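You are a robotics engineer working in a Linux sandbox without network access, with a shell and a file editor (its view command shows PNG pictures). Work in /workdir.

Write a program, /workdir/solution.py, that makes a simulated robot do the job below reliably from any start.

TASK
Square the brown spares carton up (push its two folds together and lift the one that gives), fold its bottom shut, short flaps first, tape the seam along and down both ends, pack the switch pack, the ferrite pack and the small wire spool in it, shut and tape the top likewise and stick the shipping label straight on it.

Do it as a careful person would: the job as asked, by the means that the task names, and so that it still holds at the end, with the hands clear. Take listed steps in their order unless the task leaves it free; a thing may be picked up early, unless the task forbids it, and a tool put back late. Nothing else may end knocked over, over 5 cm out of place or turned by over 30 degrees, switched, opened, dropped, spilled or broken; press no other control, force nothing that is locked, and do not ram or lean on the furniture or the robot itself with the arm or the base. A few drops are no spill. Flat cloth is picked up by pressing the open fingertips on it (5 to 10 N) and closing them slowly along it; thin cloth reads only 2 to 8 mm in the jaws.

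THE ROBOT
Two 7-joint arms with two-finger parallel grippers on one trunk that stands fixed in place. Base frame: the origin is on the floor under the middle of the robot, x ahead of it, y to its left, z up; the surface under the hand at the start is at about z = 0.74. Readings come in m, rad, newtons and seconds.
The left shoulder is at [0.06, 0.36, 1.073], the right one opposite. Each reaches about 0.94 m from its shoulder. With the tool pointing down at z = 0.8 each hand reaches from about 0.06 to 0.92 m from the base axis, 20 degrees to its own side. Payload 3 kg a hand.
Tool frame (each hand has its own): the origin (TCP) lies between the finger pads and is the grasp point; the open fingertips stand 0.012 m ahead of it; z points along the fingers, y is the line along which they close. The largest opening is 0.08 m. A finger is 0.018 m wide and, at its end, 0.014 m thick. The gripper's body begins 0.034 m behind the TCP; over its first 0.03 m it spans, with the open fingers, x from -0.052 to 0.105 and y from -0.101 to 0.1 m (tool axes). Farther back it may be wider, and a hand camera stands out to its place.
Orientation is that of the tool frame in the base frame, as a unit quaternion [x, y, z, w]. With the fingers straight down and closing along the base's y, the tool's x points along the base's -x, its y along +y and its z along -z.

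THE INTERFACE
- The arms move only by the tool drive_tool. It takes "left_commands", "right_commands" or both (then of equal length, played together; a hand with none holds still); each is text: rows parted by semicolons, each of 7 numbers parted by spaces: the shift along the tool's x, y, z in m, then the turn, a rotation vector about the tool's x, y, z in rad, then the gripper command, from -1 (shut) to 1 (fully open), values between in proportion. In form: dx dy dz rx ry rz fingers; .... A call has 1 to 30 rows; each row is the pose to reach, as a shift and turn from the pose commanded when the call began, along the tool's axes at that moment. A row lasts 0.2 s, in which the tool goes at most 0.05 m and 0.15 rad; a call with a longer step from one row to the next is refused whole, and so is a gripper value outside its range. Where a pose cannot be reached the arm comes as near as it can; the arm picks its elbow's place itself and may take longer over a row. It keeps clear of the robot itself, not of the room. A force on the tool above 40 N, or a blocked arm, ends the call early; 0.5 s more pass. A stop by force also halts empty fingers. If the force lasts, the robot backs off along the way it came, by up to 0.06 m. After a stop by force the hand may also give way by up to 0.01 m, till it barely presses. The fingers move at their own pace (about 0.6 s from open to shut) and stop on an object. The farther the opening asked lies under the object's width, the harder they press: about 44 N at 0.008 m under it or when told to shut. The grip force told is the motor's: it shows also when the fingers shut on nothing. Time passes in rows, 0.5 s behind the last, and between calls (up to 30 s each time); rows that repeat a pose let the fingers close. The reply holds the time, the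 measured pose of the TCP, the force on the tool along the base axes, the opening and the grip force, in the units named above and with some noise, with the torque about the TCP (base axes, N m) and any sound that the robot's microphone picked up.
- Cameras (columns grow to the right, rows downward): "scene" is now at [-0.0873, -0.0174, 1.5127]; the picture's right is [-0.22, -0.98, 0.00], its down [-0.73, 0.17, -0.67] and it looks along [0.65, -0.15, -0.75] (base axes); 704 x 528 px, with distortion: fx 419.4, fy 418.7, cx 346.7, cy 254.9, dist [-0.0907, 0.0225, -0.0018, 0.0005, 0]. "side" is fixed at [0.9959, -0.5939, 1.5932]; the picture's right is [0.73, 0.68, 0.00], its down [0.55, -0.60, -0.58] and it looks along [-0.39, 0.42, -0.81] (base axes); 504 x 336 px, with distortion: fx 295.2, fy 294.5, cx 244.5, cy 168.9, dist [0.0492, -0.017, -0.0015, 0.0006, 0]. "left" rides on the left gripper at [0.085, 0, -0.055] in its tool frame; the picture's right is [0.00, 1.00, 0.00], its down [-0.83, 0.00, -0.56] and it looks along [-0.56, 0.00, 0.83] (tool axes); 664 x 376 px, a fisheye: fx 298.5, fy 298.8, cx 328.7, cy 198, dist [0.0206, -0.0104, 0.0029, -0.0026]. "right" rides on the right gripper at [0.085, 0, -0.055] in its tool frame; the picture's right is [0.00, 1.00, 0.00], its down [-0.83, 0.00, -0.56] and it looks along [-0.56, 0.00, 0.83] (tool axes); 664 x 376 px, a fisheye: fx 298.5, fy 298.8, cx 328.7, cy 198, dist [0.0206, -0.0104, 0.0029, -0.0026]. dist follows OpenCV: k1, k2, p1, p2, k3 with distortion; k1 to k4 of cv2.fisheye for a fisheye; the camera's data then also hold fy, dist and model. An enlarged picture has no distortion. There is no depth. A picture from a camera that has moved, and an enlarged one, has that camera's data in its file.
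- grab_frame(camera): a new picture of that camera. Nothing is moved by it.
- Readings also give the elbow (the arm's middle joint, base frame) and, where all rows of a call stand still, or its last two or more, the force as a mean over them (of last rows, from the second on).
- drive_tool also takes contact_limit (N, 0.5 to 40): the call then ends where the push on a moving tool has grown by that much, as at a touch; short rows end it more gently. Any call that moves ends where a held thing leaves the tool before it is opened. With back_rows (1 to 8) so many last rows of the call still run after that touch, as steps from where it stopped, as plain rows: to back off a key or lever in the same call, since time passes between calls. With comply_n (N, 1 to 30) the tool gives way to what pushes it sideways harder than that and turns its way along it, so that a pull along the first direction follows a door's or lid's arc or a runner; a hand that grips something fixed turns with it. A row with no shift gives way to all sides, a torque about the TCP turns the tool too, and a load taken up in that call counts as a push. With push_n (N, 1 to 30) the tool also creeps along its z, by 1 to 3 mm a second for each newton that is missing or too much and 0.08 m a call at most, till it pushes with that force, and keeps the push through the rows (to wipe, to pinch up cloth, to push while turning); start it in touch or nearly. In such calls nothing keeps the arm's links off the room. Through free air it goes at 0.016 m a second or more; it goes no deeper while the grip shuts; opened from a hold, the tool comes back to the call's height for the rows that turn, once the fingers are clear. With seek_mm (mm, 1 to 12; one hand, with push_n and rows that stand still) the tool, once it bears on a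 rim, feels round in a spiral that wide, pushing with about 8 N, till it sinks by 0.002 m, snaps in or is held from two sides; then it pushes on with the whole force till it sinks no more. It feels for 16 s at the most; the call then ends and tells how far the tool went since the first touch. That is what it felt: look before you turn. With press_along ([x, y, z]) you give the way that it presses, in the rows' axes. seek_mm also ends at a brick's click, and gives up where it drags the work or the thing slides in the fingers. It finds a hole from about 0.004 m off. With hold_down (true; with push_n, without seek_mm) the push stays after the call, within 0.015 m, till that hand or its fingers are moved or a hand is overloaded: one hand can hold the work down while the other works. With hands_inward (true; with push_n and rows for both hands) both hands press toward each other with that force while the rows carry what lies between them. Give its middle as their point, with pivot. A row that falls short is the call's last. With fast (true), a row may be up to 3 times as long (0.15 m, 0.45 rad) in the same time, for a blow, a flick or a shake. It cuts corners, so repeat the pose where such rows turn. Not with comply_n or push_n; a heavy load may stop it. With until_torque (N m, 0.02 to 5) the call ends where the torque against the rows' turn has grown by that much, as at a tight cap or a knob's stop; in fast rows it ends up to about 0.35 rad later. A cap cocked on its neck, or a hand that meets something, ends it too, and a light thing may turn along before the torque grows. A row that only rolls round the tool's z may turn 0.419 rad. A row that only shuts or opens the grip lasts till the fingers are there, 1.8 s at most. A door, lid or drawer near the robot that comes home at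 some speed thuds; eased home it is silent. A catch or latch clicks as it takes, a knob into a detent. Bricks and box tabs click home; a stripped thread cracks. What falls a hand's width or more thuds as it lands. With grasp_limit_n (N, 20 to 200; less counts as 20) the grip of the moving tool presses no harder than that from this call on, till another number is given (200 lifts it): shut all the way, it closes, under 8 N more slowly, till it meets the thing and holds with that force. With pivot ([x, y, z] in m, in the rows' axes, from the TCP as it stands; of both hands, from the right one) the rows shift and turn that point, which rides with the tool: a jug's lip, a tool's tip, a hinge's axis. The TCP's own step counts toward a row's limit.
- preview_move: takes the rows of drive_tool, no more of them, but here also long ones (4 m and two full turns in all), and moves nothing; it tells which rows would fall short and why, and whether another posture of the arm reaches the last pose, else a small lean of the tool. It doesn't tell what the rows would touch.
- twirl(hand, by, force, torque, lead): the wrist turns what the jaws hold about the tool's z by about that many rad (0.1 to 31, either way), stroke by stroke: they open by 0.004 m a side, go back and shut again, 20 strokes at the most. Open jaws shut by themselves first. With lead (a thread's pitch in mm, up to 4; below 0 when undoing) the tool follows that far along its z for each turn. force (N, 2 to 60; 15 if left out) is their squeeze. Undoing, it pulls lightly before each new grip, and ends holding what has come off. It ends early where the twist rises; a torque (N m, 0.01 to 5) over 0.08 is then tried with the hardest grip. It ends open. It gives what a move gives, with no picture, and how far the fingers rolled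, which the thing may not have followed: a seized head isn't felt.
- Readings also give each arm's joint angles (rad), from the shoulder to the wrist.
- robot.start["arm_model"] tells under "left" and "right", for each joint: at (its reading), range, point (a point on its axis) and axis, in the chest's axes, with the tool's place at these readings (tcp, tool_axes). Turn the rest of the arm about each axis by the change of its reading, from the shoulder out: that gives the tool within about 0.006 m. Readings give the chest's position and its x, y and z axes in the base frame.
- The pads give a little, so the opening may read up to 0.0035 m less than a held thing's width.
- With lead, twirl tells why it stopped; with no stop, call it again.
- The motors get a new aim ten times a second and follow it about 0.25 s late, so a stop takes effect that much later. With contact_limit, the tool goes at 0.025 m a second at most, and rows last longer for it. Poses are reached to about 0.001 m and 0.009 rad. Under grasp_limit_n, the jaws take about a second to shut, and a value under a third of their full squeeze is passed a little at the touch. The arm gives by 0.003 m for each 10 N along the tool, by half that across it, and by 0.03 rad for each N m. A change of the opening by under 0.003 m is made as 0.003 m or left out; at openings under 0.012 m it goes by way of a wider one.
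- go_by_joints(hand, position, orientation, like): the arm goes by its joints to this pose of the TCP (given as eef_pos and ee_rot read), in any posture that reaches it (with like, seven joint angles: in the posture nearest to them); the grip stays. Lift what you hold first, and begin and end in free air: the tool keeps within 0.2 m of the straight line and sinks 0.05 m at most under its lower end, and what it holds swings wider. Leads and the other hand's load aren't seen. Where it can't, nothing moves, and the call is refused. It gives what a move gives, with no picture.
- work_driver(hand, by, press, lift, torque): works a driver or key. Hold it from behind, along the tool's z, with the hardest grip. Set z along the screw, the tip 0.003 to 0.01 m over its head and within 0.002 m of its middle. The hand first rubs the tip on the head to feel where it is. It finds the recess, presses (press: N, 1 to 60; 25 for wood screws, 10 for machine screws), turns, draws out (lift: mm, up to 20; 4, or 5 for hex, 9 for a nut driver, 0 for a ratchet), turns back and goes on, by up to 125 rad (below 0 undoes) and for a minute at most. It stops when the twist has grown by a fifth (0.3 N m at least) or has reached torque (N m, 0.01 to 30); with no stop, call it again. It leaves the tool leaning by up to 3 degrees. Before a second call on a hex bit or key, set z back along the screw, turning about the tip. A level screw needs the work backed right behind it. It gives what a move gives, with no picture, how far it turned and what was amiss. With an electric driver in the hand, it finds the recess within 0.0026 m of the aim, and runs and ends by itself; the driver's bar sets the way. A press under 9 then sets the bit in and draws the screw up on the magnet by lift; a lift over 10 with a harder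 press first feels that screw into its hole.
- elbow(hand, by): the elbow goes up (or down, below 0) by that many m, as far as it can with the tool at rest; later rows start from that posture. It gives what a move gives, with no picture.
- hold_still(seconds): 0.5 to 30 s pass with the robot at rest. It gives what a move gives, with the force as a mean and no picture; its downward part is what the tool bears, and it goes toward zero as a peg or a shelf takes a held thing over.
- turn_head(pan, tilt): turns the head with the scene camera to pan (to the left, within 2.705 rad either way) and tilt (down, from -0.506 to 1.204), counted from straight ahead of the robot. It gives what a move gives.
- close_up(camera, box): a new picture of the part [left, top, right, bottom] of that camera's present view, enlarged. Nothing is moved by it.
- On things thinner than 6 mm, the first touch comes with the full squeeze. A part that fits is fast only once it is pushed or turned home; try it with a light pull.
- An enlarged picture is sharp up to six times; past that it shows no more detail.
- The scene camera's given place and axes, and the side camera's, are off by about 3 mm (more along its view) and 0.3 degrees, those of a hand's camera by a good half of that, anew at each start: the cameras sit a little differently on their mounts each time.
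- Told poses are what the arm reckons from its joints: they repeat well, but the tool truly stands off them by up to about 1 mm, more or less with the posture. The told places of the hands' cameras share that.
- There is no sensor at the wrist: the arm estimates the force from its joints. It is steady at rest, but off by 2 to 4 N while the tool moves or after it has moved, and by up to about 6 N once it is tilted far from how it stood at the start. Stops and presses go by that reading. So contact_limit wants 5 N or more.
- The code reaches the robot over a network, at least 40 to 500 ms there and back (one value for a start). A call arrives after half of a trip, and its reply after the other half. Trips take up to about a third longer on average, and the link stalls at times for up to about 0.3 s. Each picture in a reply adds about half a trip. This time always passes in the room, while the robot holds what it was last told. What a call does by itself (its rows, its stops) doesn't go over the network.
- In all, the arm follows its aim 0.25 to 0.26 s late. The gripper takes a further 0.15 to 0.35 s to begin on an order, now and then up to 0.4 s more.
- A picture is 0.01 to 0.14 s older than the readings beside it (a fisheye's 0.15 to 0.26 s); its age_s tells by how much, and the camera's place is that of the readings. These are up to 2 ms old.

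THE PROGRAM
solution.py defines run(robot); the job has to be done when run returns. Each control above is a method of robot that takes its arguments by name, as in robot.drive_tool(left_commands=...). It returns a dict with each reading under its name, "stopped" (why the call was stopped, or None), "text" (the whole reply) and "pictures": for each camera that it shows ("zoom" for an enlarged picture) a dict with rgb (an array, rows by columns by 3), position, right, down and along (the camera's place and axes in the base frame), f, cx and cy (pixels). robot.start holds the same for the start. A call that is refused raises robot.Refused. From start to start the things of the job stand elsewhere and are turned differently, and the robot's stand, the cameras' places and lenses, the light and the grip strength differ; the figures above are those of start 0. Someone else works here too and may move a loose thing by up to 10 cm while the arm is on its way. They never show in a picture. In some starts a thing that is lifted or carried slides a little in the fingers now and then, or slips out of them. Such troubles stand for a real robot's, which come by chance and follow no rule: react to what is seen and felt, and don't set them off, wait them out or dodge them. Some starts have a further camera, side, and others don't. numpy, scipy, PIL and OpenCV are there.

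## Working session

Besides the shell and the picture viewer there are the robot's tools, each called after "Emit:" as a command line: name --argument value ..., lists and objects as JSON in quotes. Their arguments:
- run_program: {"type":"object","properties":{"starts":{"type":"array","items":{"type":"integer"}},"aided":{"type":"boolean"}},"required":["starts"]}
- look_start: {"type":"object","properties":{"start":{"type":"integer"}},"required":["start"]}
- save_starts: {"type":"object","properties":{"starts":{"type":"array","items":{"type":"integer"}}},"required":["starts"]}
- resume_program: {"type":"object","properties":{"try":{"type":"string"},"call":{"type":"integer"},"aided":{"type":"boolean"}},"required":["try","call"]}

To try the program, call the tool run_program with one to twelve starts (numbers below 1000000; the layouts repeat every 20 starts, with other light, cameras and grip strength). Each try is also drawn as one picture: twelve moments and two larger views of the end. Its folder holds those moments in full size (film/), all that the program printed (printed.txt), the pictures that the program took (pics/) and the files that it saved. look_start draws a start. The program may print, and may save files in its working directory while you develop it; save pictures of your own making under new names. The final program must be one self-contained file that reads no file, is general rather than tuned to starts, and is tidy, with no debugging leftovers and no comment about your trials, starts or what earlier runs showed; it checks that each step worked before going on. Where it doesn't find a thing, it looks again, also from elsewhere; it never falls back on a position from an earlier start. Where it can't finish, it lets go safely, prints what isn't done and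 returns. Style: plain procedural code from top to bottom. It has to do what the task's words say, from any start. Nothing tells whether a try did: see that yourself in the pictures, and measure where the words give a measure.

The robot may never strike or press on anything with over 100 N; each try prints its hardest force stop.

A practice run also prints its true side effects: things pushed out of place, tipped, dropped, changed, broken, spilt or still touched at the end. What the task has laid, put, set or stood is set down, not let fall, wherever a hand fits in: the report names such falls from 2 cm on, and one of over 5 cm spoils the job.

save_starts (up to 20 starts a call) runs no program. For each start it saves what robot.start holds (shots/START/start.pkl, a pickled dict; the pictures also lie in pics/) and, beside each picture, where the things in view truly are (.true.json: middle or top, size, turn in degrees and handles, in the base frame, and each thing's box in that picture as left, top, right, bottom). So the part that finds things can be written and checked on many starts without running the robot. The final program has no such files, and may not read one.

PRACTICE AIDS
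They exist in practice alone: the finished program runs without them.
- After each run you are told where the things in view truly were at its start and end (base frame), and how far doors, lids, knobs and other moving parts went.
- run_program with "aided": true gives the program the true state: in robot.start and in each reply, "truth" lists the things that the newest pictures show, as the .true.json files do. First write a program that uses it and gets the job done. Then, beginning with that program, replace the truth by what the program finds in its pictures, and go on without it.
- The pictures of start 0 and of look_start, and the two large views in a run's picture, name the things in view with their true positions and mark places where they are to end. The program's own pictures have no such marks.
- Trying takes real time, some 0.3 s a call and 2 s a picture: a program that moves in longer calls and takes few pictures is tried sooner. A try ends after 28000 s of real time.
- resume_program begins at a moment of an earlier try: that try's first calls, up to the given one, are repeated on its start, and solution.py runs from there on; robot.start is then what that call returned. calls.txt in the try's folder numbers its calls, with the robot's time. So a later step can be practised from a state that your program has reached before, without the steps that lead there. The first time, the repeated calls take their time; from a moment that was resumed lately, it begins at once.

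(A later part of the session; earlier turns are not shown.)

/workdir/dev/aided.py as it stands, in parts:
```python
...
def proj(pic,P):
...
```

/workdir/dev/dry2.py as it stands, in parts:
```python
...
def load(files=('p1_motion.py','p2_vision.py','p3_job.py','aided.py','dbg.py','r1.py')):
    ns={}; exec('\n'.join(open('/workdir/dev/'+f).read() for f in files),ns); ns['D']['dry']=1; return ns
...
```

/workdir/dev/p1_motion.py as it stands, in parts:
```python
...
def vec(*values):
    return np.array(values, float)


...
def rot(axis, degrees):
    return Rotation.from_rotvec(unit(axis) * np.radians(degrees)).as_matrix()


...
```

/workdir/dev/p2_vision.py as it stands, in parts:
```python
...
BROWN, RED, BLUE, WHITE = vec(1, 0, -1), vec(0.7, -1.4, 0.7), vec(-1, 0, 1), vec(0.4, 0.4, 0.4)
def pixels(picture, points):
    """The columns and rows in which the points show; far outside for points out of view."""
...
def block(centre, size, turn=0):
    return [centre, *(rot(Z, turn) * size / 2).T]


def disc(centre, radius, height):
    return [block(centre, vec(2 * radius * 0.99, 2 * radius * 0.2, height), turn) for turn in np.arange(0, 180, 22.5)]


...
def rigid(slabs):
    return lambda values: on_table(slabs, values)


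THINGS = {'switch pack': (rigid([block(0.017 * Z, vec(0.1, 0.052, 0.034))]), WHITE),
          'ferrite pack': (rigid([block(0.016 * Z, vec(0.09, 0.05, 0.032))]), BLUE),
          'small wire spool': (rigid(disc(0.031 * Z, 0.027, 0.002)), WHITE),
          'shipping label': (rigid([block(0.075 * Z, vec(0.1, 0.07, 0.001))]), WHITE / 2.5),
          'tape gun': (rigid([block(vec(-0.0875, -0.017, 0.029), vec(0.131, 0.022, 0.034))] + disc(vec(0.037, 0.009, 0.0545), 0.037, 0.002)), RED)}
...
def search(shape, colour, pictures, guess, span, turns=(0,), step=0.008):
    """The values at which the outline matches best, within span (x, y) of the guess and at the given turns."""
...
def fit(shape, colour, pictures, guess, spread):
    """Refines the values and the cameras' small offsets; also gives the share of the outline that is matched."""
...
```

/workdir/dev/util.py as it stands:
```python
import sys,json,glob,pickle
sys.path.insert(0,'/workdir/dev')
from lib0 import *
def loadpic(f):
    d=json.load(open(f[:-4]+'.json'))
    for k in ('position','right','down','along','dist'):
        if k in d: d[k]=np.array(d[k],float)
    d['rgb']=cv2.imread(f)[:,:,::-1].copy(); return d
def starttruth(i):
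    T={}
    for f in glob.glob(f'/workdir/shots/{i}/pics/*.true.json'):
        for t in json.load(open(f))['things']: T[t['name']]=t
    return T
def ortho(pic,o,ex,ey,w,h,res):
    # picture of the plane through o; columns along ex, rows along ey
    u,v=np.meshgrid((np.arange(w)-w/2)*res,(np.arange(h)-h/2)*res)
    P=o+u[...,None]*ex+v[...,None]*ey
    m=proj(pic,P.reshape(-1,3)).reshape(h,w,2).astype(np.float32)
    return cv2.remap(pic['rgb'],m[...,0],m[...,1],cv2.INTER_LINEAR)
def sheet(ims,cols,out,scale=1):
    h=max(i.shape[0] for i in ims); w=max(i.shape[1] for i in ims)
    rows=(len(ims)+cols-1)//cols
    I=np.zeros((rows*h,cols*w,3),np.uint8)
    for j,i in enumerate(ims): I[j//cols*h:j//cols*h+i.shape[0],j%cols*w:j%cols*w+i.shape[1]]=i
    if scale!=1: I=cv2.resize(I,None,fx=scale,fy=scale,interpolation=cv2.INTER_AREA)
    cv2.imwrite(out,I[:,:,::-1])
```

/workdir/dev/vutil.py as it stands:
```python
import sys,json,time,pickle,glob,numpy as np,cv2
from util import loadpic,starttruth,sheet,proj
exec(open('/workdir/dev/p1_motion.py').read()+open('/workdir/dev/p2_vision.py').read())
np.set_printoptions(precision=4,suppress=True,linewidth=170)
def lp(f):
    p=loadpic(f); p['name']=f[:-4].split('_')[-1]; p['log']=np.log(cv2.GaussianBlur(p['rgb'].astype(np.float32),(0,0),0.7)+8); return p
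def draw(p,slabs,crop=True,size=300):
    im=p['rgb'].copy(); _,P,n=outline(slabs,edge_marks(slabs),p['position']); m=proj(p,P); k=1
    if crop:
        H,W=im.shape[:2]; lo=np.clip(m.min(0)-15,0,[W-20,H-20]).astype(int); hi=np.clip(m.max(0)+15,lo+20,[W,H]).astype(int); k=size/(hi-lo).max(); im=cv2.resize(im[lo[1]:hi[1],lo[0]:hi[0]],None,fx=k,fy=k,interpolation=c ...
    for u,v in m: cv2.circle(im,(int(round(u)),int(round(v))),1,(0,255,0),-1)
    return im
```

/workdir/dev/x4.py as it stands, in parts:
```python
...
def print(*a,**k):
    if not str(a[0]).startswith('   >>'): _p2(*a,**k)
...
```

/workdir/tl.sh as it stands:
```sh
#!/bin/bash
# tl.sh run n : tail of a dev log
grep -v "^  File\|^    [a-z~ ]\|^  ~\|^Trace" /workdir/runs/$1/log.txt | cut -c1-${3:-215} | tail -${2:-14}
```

View /workdir/pics/a.png

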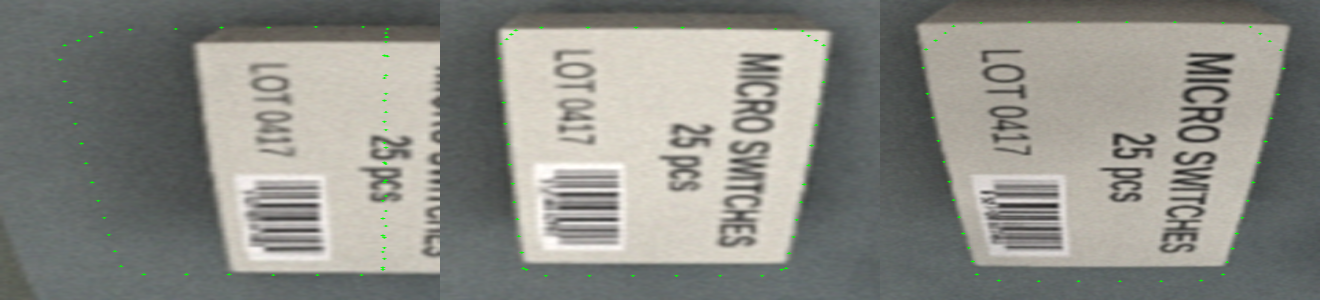

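```bash
cd /workdir/dev; cat > t23.py <<'E'
from vutil import *
import re
def looks(name):
    for d in sorted(glob.glob('/workdir/runs/06[23]_*/')):
        try: L=pickle.load(open(d+'looks.pkl','rb'))
        except: continue
        P={}
        for f in glob.glob(d+'pics/*.json'):
            if 'true' in f: continue
            j=json.load(open(f)); P[f[:-5]+'.png']=np.array(j['position'])
        for l in L:
            if l['name']==name and l['truth'] is not None:
                c=[f for f,p in P.items() if l['cams'][0] in f and np.abs(p-l['pos'][0]).max()<1e-6]
                if len(c)==1: yield lp(c[0]),l['truth'],d[-12:]
if __name__=='__main__':
  data=list(looks('switch pack')); sh=THINGS['switch pack'][0]
  for col in (WHITE,vec(1.1,.12,-.9),vec(1.2,0.2,-0.8),BROWN):
    out=[]
    for p,t,d in data:
        v,q=fit(sh,col,[p],t+vec(.005,.005,2),vec(.02,.02,10)); e=(v-t); out.append('%s %.0f %.0f %.2f'%(p['name'][0],e[0]*1e3,e[1]*1e3,q))
    print(col,' | '.join(out))
    out=[]
    for s in range(20):
        p=lp(glob.glob('/workdir/shots/%d/pics/*scene.png'%s)[0]); T={t['name']:t for t in json.load(open(glob.glob('/workdir/shots/%d/pics/*scene.true.json'%s)[0]))} if 0 else None
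E
python3 t23.py; sed -n 1,40p util.py | grep -n "def starttruth" -A8; ls ../shots/0 ../shots/0/pics
```

```text
[0.4 0.4 0.4] r -1 3 0.72 | r -4 7 0.73 | r -0 -2 1.00 | r -0 -1 1.00 | l 0 -6 0.72 | l 0 0 0.85 | l 1 -9 0.73
[ 1.1   0.12 -0.9 ] r 1 -2 0.87 | r 1 -1 0.86 | r -0 -1 1.00 | r -0 -1 1.00 | l 0 1 0.85 | l 0 1 0.80 | l 0 0 0.95
[ 1.2  0.2 -0.8] r 1 -1 0.80 | r 1 -1 0.95 | r -0 -1 1.00 | r -0 -1 1.00 | l 0 1 0.93 | l 0 0 0.91 | l 0 -0 0.95
[ 1.  0. -1.] r 5 5 0.00 | r 7 2 0.02 | r 9 6 0.02 | r 1 -0 0.14 | l 5 5 0.00 | l 5 5 0.00 | l 5 5 0.00
9:def starttruth(i):
10-    T={}
11-    for f in glob.glob(f'/workdir/shots/{i}/pics/*.true.json'):
12-        for t in json.load(open(f))['things']: T[t['name']]=t
13-    return T
14-def ortho(pic,o,ex,ey,w,h,res):
15-    # picture of the plane through o; columns along ex, rows along ey
16-    u,v=np.meshgrid((np.arange(w)-w/2)*res,(np.arange(h)-h/2)*res)
17-    P=o+u[...,None]*ex+v[...,None]*ey
../shots/0:
pics
start.pkl

../shots/0/pics:
000_left.json
000_left.png
000_left.true.json
000_right.json
000_right.png
000_right.true.json
000_scene.json
000_scene.png
000_scene.true.json
000_side.json
000_side.png
000_side.true.json
```

```bash
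cd /workdir/dev; cat > t24.py <<'E'
from vutil import *
sh=THINGS['switch pack'][0]
for col in (WHITE,vec(1.2,0.2,-0.8),vec(1.1,0.3,-0.5)):
  for cam in ('scene','left'):
    out=[]
    for s in range(20):
        T=starttruth(s); t=T['switch pack']; t=vec(*t['centre'][:2],t['yaw']); c=T['brown spares carton']['centre']
        p=lp('/workdir/shots/%d/pics/000_%s.png'%(s,cam))
        if cam=='left':
            u=pixels(p,vec(*t[:2],0.76))
            if not(40<u[0]<620 and 40<u[1]<250): continue
        v,q=fit(sh,col,[p],t+vec(.005,.005,2),vec(.02,.02,10)); e=(v-t); out.append('%.0f,%.0f q%.0f'%(e[0]*1e3,e[1]*1e3,q*100))
    print(col,cam,'|'.join(out))
E
OMP_NUM_THREADS=1 python3 t24.py
```

```text
[0.4 0.4 0.4] scene 2,1 q100|8,-3 q91|0,6 q93|2,-4 q73|2,0 q96|3,4 q86|0,3 q100|9,6 q59|-3,10 q100|5,-0 q100|-1,4 q80|6,0 q100|-3,1 q95|1,8 q100|3,7 q91|-0,4 q95|7,8 q100|-1,2 q100|6,-1 q93|4,1 q100
[0.4 0.4 0.4] left 2,-7 q73|0,-1 q73|1,0 q85|0,-15 q81|0,-2 q64|-2,-1 q86|1,-6 q74|-3,2 q65|4,-7 q73|-3,-3 q89|-2,-4 q86|1,-0 q91
[ 1.2  0.2 -0.8] scene 1,1 q100|8,-3 q89|-1,6 q95|1,-4 q86|2,0 q96|3,4 q87|-0,3 q100|4,4 q59|-2,10 q100|4,-0 q100|-1,4 q70|6,0 q100|-4,1 q94|-0,8 q100|2,7 q89|-1,4 q98|6,7 q95|-2,2 q100|5,-1 q100|3,1 q100
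[ 1.2  0.2 -0.8] left -2,0 q82|0,-1 q66|1,0 q78|-0,-15 q70|0,-2 q61|-3,-1 q82|-2,1 q93|-4,2 q63|4,-7 q73|-3,-3 q80|-2,-4 q82|1,-0 q89
[ 1.1  0.3 -0.5] scene 2,1 q100|8,-3 q91|-0,6 q95|1,-4 q77|2,0 q98|3,4 q89|-0,3 q100|4,4 q59|-2,10 q100|4,-0 q100|-1,4 q82|6,0 q100|-4,1 q97|0,8 q100|3,8 q93|-1,4 q100|7,7 q100|-1,2 q100|5,-1 q100|3,1 q100
[ 1.1  0.3 -0.5] left -2,0 q83|1,-1 q73|1,0 q85|0,-15 q80|1,-2 q64|-2,-1 q88|1,-6 q72|-3,2 q67|4,-7 q75|-3,-3 q91|-2,-4 q93|1,-0 q93
```

```bash
cd /workdir/dev; sed -e "s/^sh=.*/sh=rigid([block(0.0335 * Z, vec(0.1, 0.052, 0.001))])/" -e "s/for col in (.*):/for col in (WHITE,WHITE\/2):/" t24.py > t25.py; cat >> t25.py <<'E'
from t23 import looks
data=list(looks('switch pack'))
for col in (WHITE,WHITE/2):
    out=[]
    for p,t,d in data:
        v,q=fit(sh,col,[p],t+vec(.005,.005,2),vec(.02,.02,10)); e=(v-t); out.append('%s %.0f %.0f %.2f'%(p['name'][0],e[0]*1e3,e[1]*1e3,q))
    print(col,' | '.join(out))
E
OMP_NUM_THREADS=1 python3 t25.py
```

```text
[0.4 0.4 0.4] scene -1,1 q100|5,-3 q100|-1,6 q99|-1,-4 q100|-2,0 q100|1,4 q100|-3,2 q100|-10,-0 q100|-5,8 q100|1,-0 q100|-5,3 q100|4,0 q100|-6,0 q97|-1,7 q96|-2,7 q100|-4,3 q100|3,5 q100|-4,2 q100|2,-2 q100|2,0 q100
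[0.4 0.4 0.4] left -2,0 q100|0,-1 q100|1,1 q100|1,1 q100|1,-2 q100|-3,-1 q100|-2,1 q100|-4,2 q100|1,4 q100|-3,-3 q100|-1,-4 q100|1,0 q100
[0.2 0.2 0.2] scene -1,1 q100|4,-3 q100|-2,6 q99|-1,-4 q100|-2,0 q100|1,4 q100|-3,2 q100|-9,-0 q100|-5,8 q100|1,-1 q99|-5,3 q100|4,0 q100|-6,0 q100|-1,7 q96|-2,7 q100|-4,3 q100|3,5 q99|-4,2 q100|2,-2 q100|2,0 q100
[0.2 0.2 0.2] left -2,0 q100|0,-1 q92|1,1 q100|1,1 q100|1,-2 q97|-3,-1 q100|-2,1 q100|-3,2 q100|1,4 q100|-3,-3 q100|-1,-4 q100|1,0 q100
[0.4 0.4 0.4] r 1 -2 1.00 | r 1 -1 1.00 | r -6 -2 0.83 | r -8 -3 0.74 | l 0 1 1.00 | l 0 1 1.00 | l 1 0 1.00
[0.2 0.2 0.2] r 1 -2 1.00 | r 1 -1 1.00 | r -0 -2 1.00 | r -8 -3 0.72 | l 0 1 1.00 | l 0 1 1.00 | l 1 0 1.00
```

```bash
cd /workdir/runs; ./../tl.sh 063_start32 7 260; echo; ../tl.sh 063_start21 6 260; echo; for r in 028 029 030; do grep -i -B2 -A2 "left the\|leaves\|slipp" ${r}_*/printed.txt | cut -c1-260 | head -8; done; tail -4 063_start32/calls.txt
```

```text
  see#200 switch pack r q1.00 (0.562 0.086) 10 ERR -0.1 -1.4 -0.5
#203 gripped t=399 L [0.3999 0.6    1.1502] [-1.1  0.3 -0.6] w0.0801 R [0.5626 0.0858 0.7763] [ 0.7 -1.6  1.2] w0.0508 ([0.605, -0.305, 0.787], -178.0, 90) bb=90 bt=-53 bw=92 lb=90 lt=-1 lw=88 rb=90 rt=1 rw=88
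   >>#205 ['heard: thud', 'stopped in row 10 (right hand): the held thing left the tool; the commanded pose is now the measured one']
 "solution.py", line 1023, in pack
RuntimeError: a move ended early (stopped in row 10 (right hand): the held thing left the tool; the commanded pose is now the measured one)

#206 fail t=404 L [0.4002 0.5998 1.1503] [-0.3  0.7  0.1] w0.0801 R [ 0.6264 -0.1376  0.9616] [ 0.7 -1.8 -1.2] w0.0301 None 

#265 gripped t=562 L [0.4014 0.5993 1.1498] [0.5 0.6 1.2] w0.0800 R [0.4299 0.1041 0.7701] [0.2 0.8 0.6] w0.0532 ([0.57, -0.349, 0.787], -159.0, 90) bb=90 bt=-53 bw=92 lb=90 lt=-1 lw=88 rb=90 rt=1 rw=88
   >>#267 ['stopped in row 4 (right hand): the held thing left the tool; the commanded pose is now the measured one']
e "solution.py", line 1023, in pack
RuntimeError: a move ended early (stopped in row 4 (right hand): the held thing left the tool; the commanded pose is now the measured one)

#268 fail t=565 L [0.4013 0.5991 1.1498] [0.6 0.3 1.3] w0.0800 R [0.4298 0.1044 0.9168] [-0.6  1.4  1.1] w0.0274 ([0.57, -0.349, 0.787], -159.0, 90) bb=90 bt=-53 bw=92 lb=90 lt=-1 lw=88 rb=90 rt=1 rw=88

#118  t=198.8 L [0.4724, -0.1355, 0.9239] [-1.6, 0.6, 14.5] 0.0795 R [0.53, -0.6157, 0.8489] [1.6, 0.6, -1.7] 0.0522
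#120  t=202.7 L [0.4724, -0.1356, 0.9239] [-1.7, 1.1, 14.6] 0.0795 R [0.5298, -0.6155, 0.7689] [-0.4, 1.4, 0.6] 0.0218
   >> ['heard: thud', 'stopped in row 6 (right hand): the held thing left the tool; the commanded pose is now the measured one']
#122  t=207.6 L [0.4722, -0.1354, 0.9267] [1.3, 1.3, 9.4] 0.0799 R [0.5304, -0.616, 0.9475] [1.0, 0.7, -0.2] 0.0
#123  t=211.9 L [0.4721, -0.1355, 0.9268] [2.0, 0.7, 9.2] 0.0799 R [0.682, -0.2468, 1.1446] [-0.3, 1.5, 0.8] 0.0
   gun ([0.576, -0.607, 0.889], -12.0, 0) [ 0.5307 -0.6155  0.8889] 0.0218 [-0.39, 0.29, -0.09]
   gun ([0.576, -0.607, 0.969], -12.0, 0) [ 0.5307 -0.6154  0.9689] 0.0218 [-0.13, 0.36, -0.14]
   >> ['stopped in row 4 (right hand): the held thing left the tool; the commanded pose is now the measured one']
   gun None [ 0.5308 -0.6153  1.0227] 0.0 [-0.25, 0.14, -0.06]
203 399.7 s grab_frame
204 401.3 s drive_tool
205 404.1 s drive_tool
206 404.3 s grab_frame
```

```bash
cd /workdir/dev; ls ../runs/063_start32/pics | tail -4; ls ../runs/063_start32/film | tail -5; python3 - <<'E'
import cv2,glob,numpy as np
f=sorted(glob.glob('/workdir/runs/063_start32/pics/*scene.png'))[-1]; a=cv2.imread(f)
g=sorted(glob.glob('/workdir/runs/063_start32/film/*'))[-1]; b=cv2.imread(g); b=cv2.resize(b,(int(b.shape[1]*528/b.shape[0]),528))
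cv2.imwrite('/workdir/pics/a.png',np.hstack([a,b]))
E
```

```text
231_scene.json
231_scene.png
234_scene.json
234_scene.png
07_276s.png
08_320s.png
09_356s.png
10_383s.png
11_405s.png
```

View /workdir/pics/a.png

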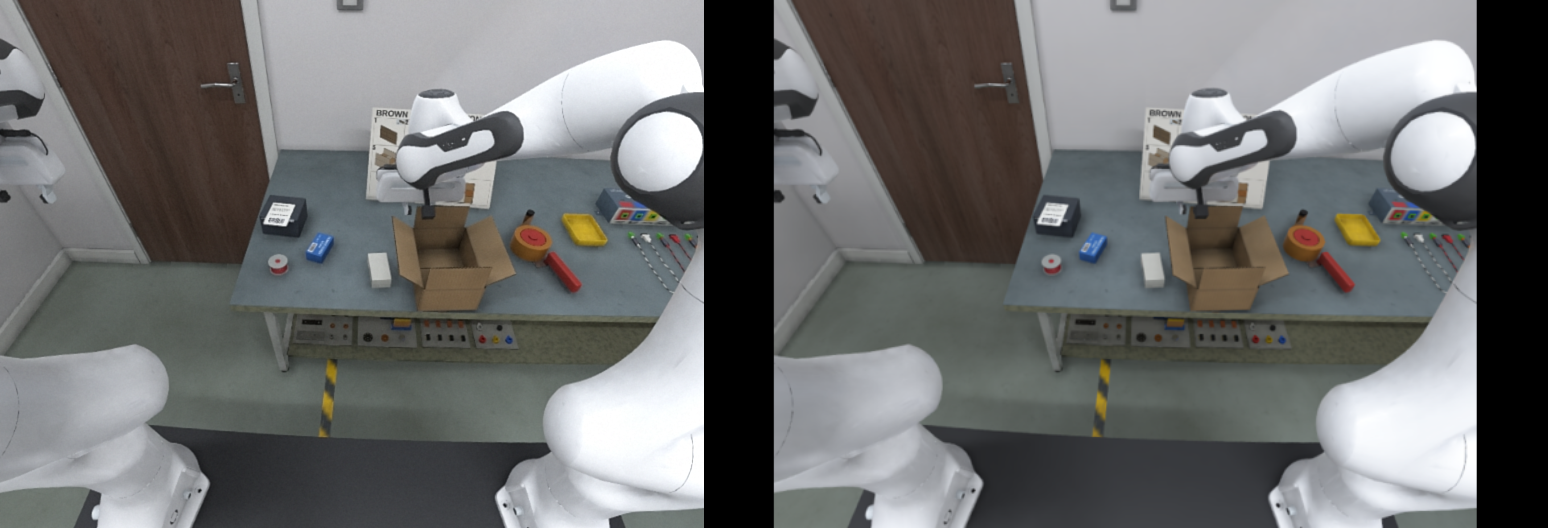

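```bash
cd /workdir/runs; for r in 028 029 030; do ls ${r}_*/pics | grep png | tail -7 | tr '\n' ' '; echo; tail -4 ${r}_*/printed.txt | cut -c1-330; done; cd ../dev; python3 - <<'E'
import cv2,glob,numpy as np
ims=[]
for r in ('028','029','030'):
    fs=sorted(glob.glob('/workdir/runs/%s_*/pics/*.png'%r))
    for f in fs[-2:]:
        a=cv2.imread(f); cv2.putText(a,r+f[-14:],(5,25),0,0.9,(0,255,255),2); ims.append(cv2.resize(a,(480,340)))
cv2.imwrite('/workdir/pics/a.png',np.vstack([np.hstack(ims[:3]),np.hstack(ims[3:])]))
E
```

```text
165_scene.png 166_scene.png 167_zoom.png 168_side.png 169_zoom.png 170_left.png 171_zoom.png 
#124  t=213.9 L [0.4721, -0.1355, 0.9267] [1.4, 0.9, 9.5] 0.0799 R [0.682, -0.1469, 1.1444] [0.2, 0.8, 2.3] 0.0
   q right [-0.049, 0.347, 0.07, 1.822, 1.562, 1.539, 0.972] torque [-0.3, -0.05, -0.1] gripF 21.5
    None
  look#126  ([0.505, -0.223, 0.861], 0.0, 90) bb=86 bt=-0 bw=93 fb=87 ft=4 lb=90 lt=-1 lw=87 rb=90
160_zoom.png 162_zoom.png 164_zoom.png 166_zoom.png 169_zoom.png 
   gun ([0.576, -0.607, 0.889], -12.0, 0) [ 0.5307 -0.6155  0.8889] 0.0218 [-0.39, 0.29, -0.09]
   gun ([0.576, -0.607, 0.969], -12.0, 0) [ 0.5307 -0.6154  0.9689] 0.0218 [-0.13, 0.36, -0.14]
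   >> ['stopped in row 4 (right hand): the held thing left the tool; the commanded pose is now the measured one']
   gun None [ 0.5308 -0.6153  1.0227] 0.0 [-0.25, 0.14, -0.06]
171_zoom.png 174_right.png 175_zoom.png 176_scene.png 177_zoom.png 
   >> ['heard: thud']
   !! right off by 0.0264
{'name': 'red tape gun', 'centre': [0.471, -0.686, 0.768], 'size': [0.307, 0.125, 0.058], 'yaw': 44.0, 'tilt': 174, 'foot_top_z': [0.725, 0.81], 'handles': [[0.392, -0.738, 0.761]]}
```

View /workdir/pics/a.png

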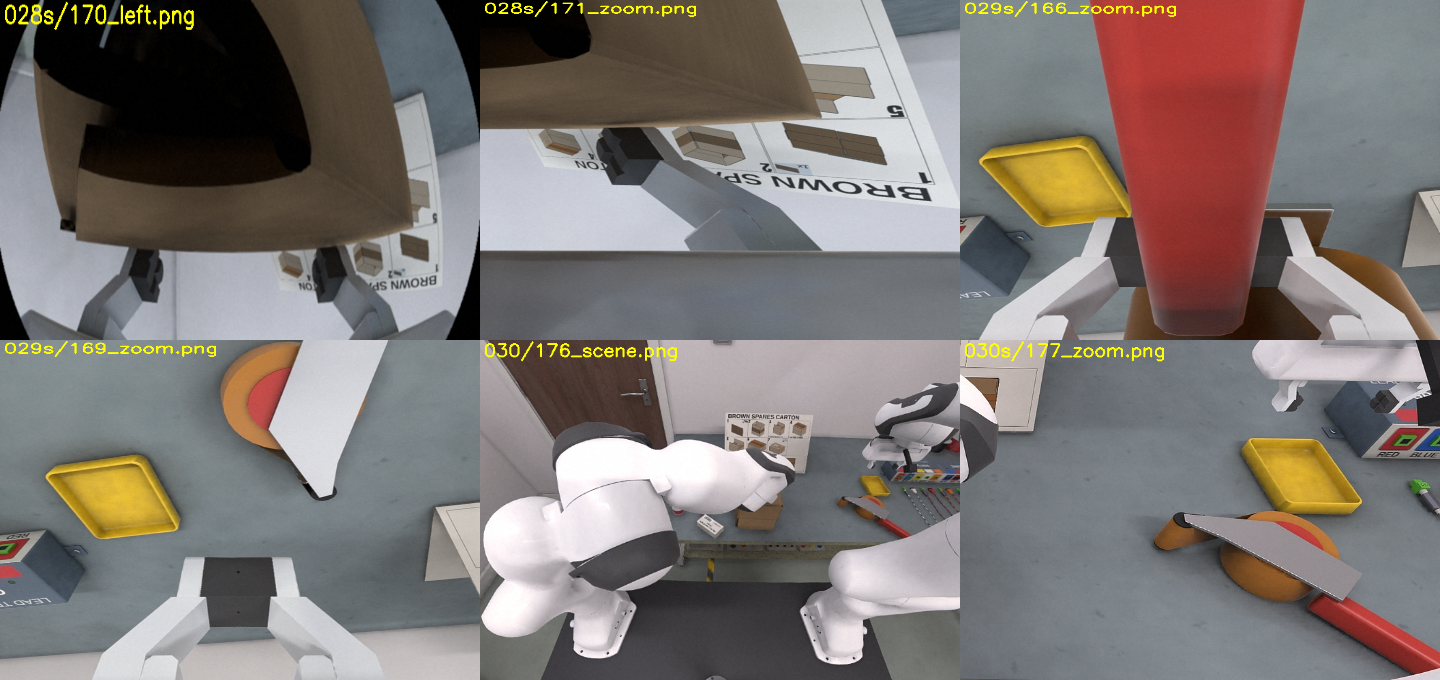

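```bash
cd /workdir/dev; cat > t26.py <<'E'
from vutil import *
from t23 import looks
ORANGE=vec(0.6,-0.25,-0.35)
GUN=np.array([block(vec(-0.0875,-0.017,0),vec(0.131,0.022,0.034))]+disc(vec(0.037,0.009,0),0.054,0.048))
def gun_form(roll,pitch,height):
    s=GUN@(rot(Y,pitch)@rot(X,roll)).T; s[:,0,2]+=height; return rigid(s)
F=[gun_form(0,0,0.029),gun_form(180,-6,0.028),gun_form(90,-6.8,0.046),gun_form(-90,-20.8,0.049)]
if __name__=='__main__':
  out=[]
  for p,t,d in looks('tape gun'):
    v,q=fit(F[0],ORANGE,[p],t+vec(.005,.005,2),vec(.02,.02,10)); e=(v-t); out.append('%s %.0f %.0f %.1f q%.0f'%(p['name'][0],e[0]*1e3,e[1]*1e3,e[2],q*100))
  print(' | '.join(out))
  def allforms(p,g):
    r=[]
    for f in F:
        v=search(f,ORANGE,[p],g,(0.2,0.2),range(0,360,12)); v,q=fit(f,ORANGE,[p],v,vec(.02,.02,10)); r.append((q,v))
    return r
  for s in (0,3,8,11,14):
    T=starttruth(s); t=T['red tape gun']; t=vec(*t['centre'][:2],t['yaw']); p=lp('/workdir/shots/%d/pics/000_scene.png'%s); t0=time.time()
    r=allforms(p,t+vec(.05,.05,0)); print(s,[round(q,2) for q,v in r],(r[0][1]-t).round(3),round(time.time()-t0,1))
  for f in ('030_start11/pics/176_scene','028_start11/pics/166_scene'):
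    p=lp('/workdir/runs/%s.png'%f); print([(round(q,2),v.round(3)) for q,v in allforms(p,vec(0.52,-0.62,0))])
E
OMP_NUM_THREADS=1 python3 t26.py
```

```text
r 0 -0 0.0 q84 | r 1 0 -0.0 q70 | r -1 0 0.3 q83 | r -0 1 0.4 q64 | r 0 -0 -0.0 q83 | r 1 -0 -0.1 q68 | r 4 1 1.1 q84 | r 4 1 0.9 q68 | r 3 -1 -0.0 q81 | r 3 2 0.1 q65
0 [np.float64(0.8), np.float64(0.67), np.float64(0.45), np.float64(0.49)] [ 0.003 -0.003 -1.628] 3.5
3 [np.float64(0.81), np.float64(0.56), np.float64(0.43), np.float64(0.56)] [ 0.003 -0.009 -1.128] 2.9Traceback (most recent call last):
  File "/workdir/dev/t26.py", line 19, in <module>
    T=starttruth(s); t=T['red tape gun']; t=vec(*t['centre'][:2],t['yaw']); p=lp('/workdir/shots/%d/pics/000_scene.png'%s); t0=time.time()
                       ~^^^^^^^^^^^^^^^^
KeyError: 'red tape gun'
```

```bash
cd /workdir/dev; sed -i "s/for s in (0,3,8,11,14)/for s in (0,11,14)/; s/round(q,2)/float(round(q,2))/g" t26.py; cat >> t26.py <<'E'
  ims=[]
  for f in ('030_start11/pics/176_scene','028_start11/pics/166_scene'):
    p=lp('/workdir/runs/%s.png'%f); r=allforms(p,vec(0.52,-0.62,0)); k=int(np.argmax([q for q,v in r])); ims.append(cv2.resize(draw(p,F[k](r[k][1]),size=400),(400,330)))
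  p,t,d=list(looks('tape gun'))[1]; ims.append(cv2.resize(draw(p,F[0](t),size=400),(500,330)))
  cv2.imwrite('/workdir/pics/a.png',np.hstack(ims)[:,:,::-1])
E
OMP_NUM_THREADS=1 python3 t26.py | tail -5
```

```text
r 0 -0 0.0 q84 | r 1 0 -0.0 q70 | r -1 0 0.3 q83 | r -0 1 0.4 q64 | r 0 -0 -0.0 q83 | r 1 -0 -0.1 q68 | r 4 1 1.1 q84 | r 4 1 0.9 q68 | r 3 -1 -0.0 q81 | r 3 2 0.1 q65
0 [0.8, 0.67, 0.45, 0.49] [ 0.003 -0.003 -1.628] 3.1Traceback (most recent call last):
  File "/workdir/dev/t26.py", line 19, in <module>
    T=starttruth(s); t=T['red tape gun']; t=vec(*t['centre'][:2],t['yaw']); p=lp('/workdir/shots/%d/pics/000_scene.png'%s); t0=time.time()
                       ~^^^^^^^^^^^^^^^^
KeyError: 'red tape gun'
```

View /workdir/pics/a.png

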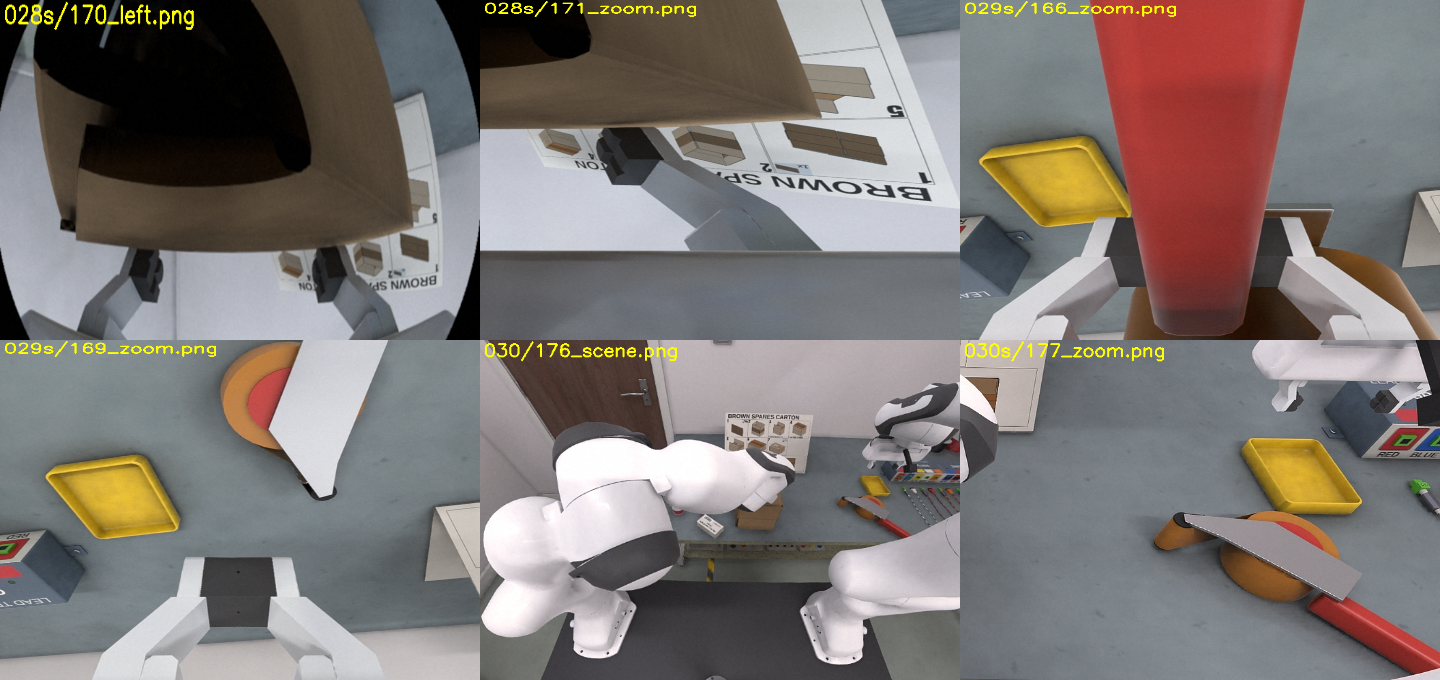

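```bash
cd /workdir/dev; sed -i "s/for s in (0,11,14)/for s in (0,)/" t26.py; OMP_NUM_THREADS=1 python3 t26.py | tail -2 && python3 -c "
import cv2;print(cv2.imread('/workdir/pics/a.png').shape)"
```

```text
[(0.25, array([ 0.472, -0.6  , 54.157])), (0.49, array([ 0.476, -0.692, 47.999])), (0.42, array([ 0.463, -0.677, 48.794])), (0.33, array([  0.614,  -0.751, 154.452]))]
[(0.24, array([  0.627,  -0.719, 299.965])), (0.39, array([ 0.541, -0.668, 18.901])), (0.34, array([ 0.614, -0.746, 90.617])), (0.41, array([  0.46 ,  -0.598, 169.794]))]
(330, 1300, 3)
```

View /workdir/pics/a.png

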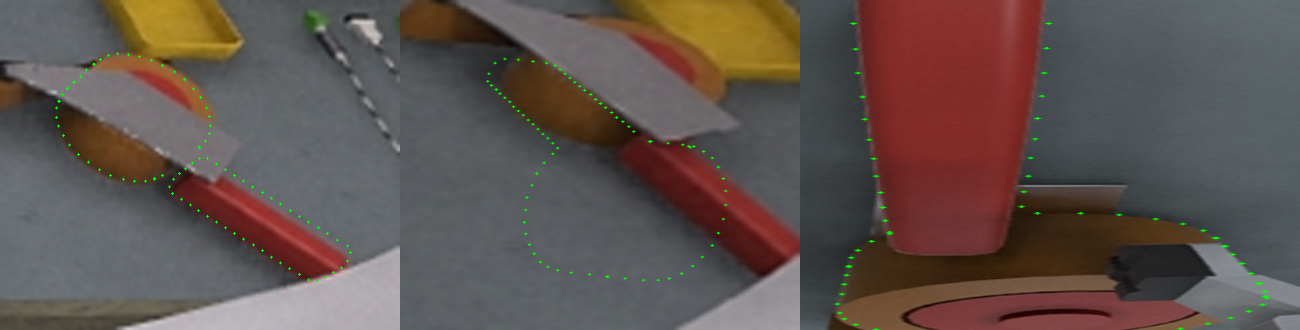

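```bash
cd /workdir/dev; cat > t27.py <<'E'
from vutil import *
from util import ortho
p=loadpic('/workdir/runs/030_start11/pics/177_zoom.png'); R=rot(Z,44)@rot(Y,-6)@rot(X,180); o=vec(0.471,-0.686,0.768)
x,y=np.meshgrid(np.arange(-0.06,0.17,0.0004),np.arange(0.08,-0.08,-0.0004))
P=np.stack([x,y,np.full_like(x,-0.029)],-1)@R.T+o; m=np.float32(proj(p,P.reshape(-1,3))).reshape(*x.shape,2); im=cv2.remap(p['rgb'],m[...,0],m[...,1],cv2.INTER_CUBIC)
im[::50,::2]=255; im[::2,::50]=255
cv2.circle(im,(int((0.037+.06)/.0004),int((.08-.009)/.0004)),135,(0,255,0),1); cv2.circle(im,(int((0.1425+.06)/.0004),int((.08+.051)/.0004)),30,(0,255,0),1)
f=sorted(glob.glob('/workdir/runs/063_start36/pics/285_left.png'))[0]; q=lp(f); u,v=pixels(q,vec(0.454,0.323,0.756)).astype(int); s=cv2.resize(q['rgb'][max(0,v-70):v+70,u-70:u+70],(400,400))
cv2.imwrite('/workdir/pics/a.png',np.hstack([im[:400],s])[:,:,::-1])
E
python3 t27.py
```

```text
(no output)
```

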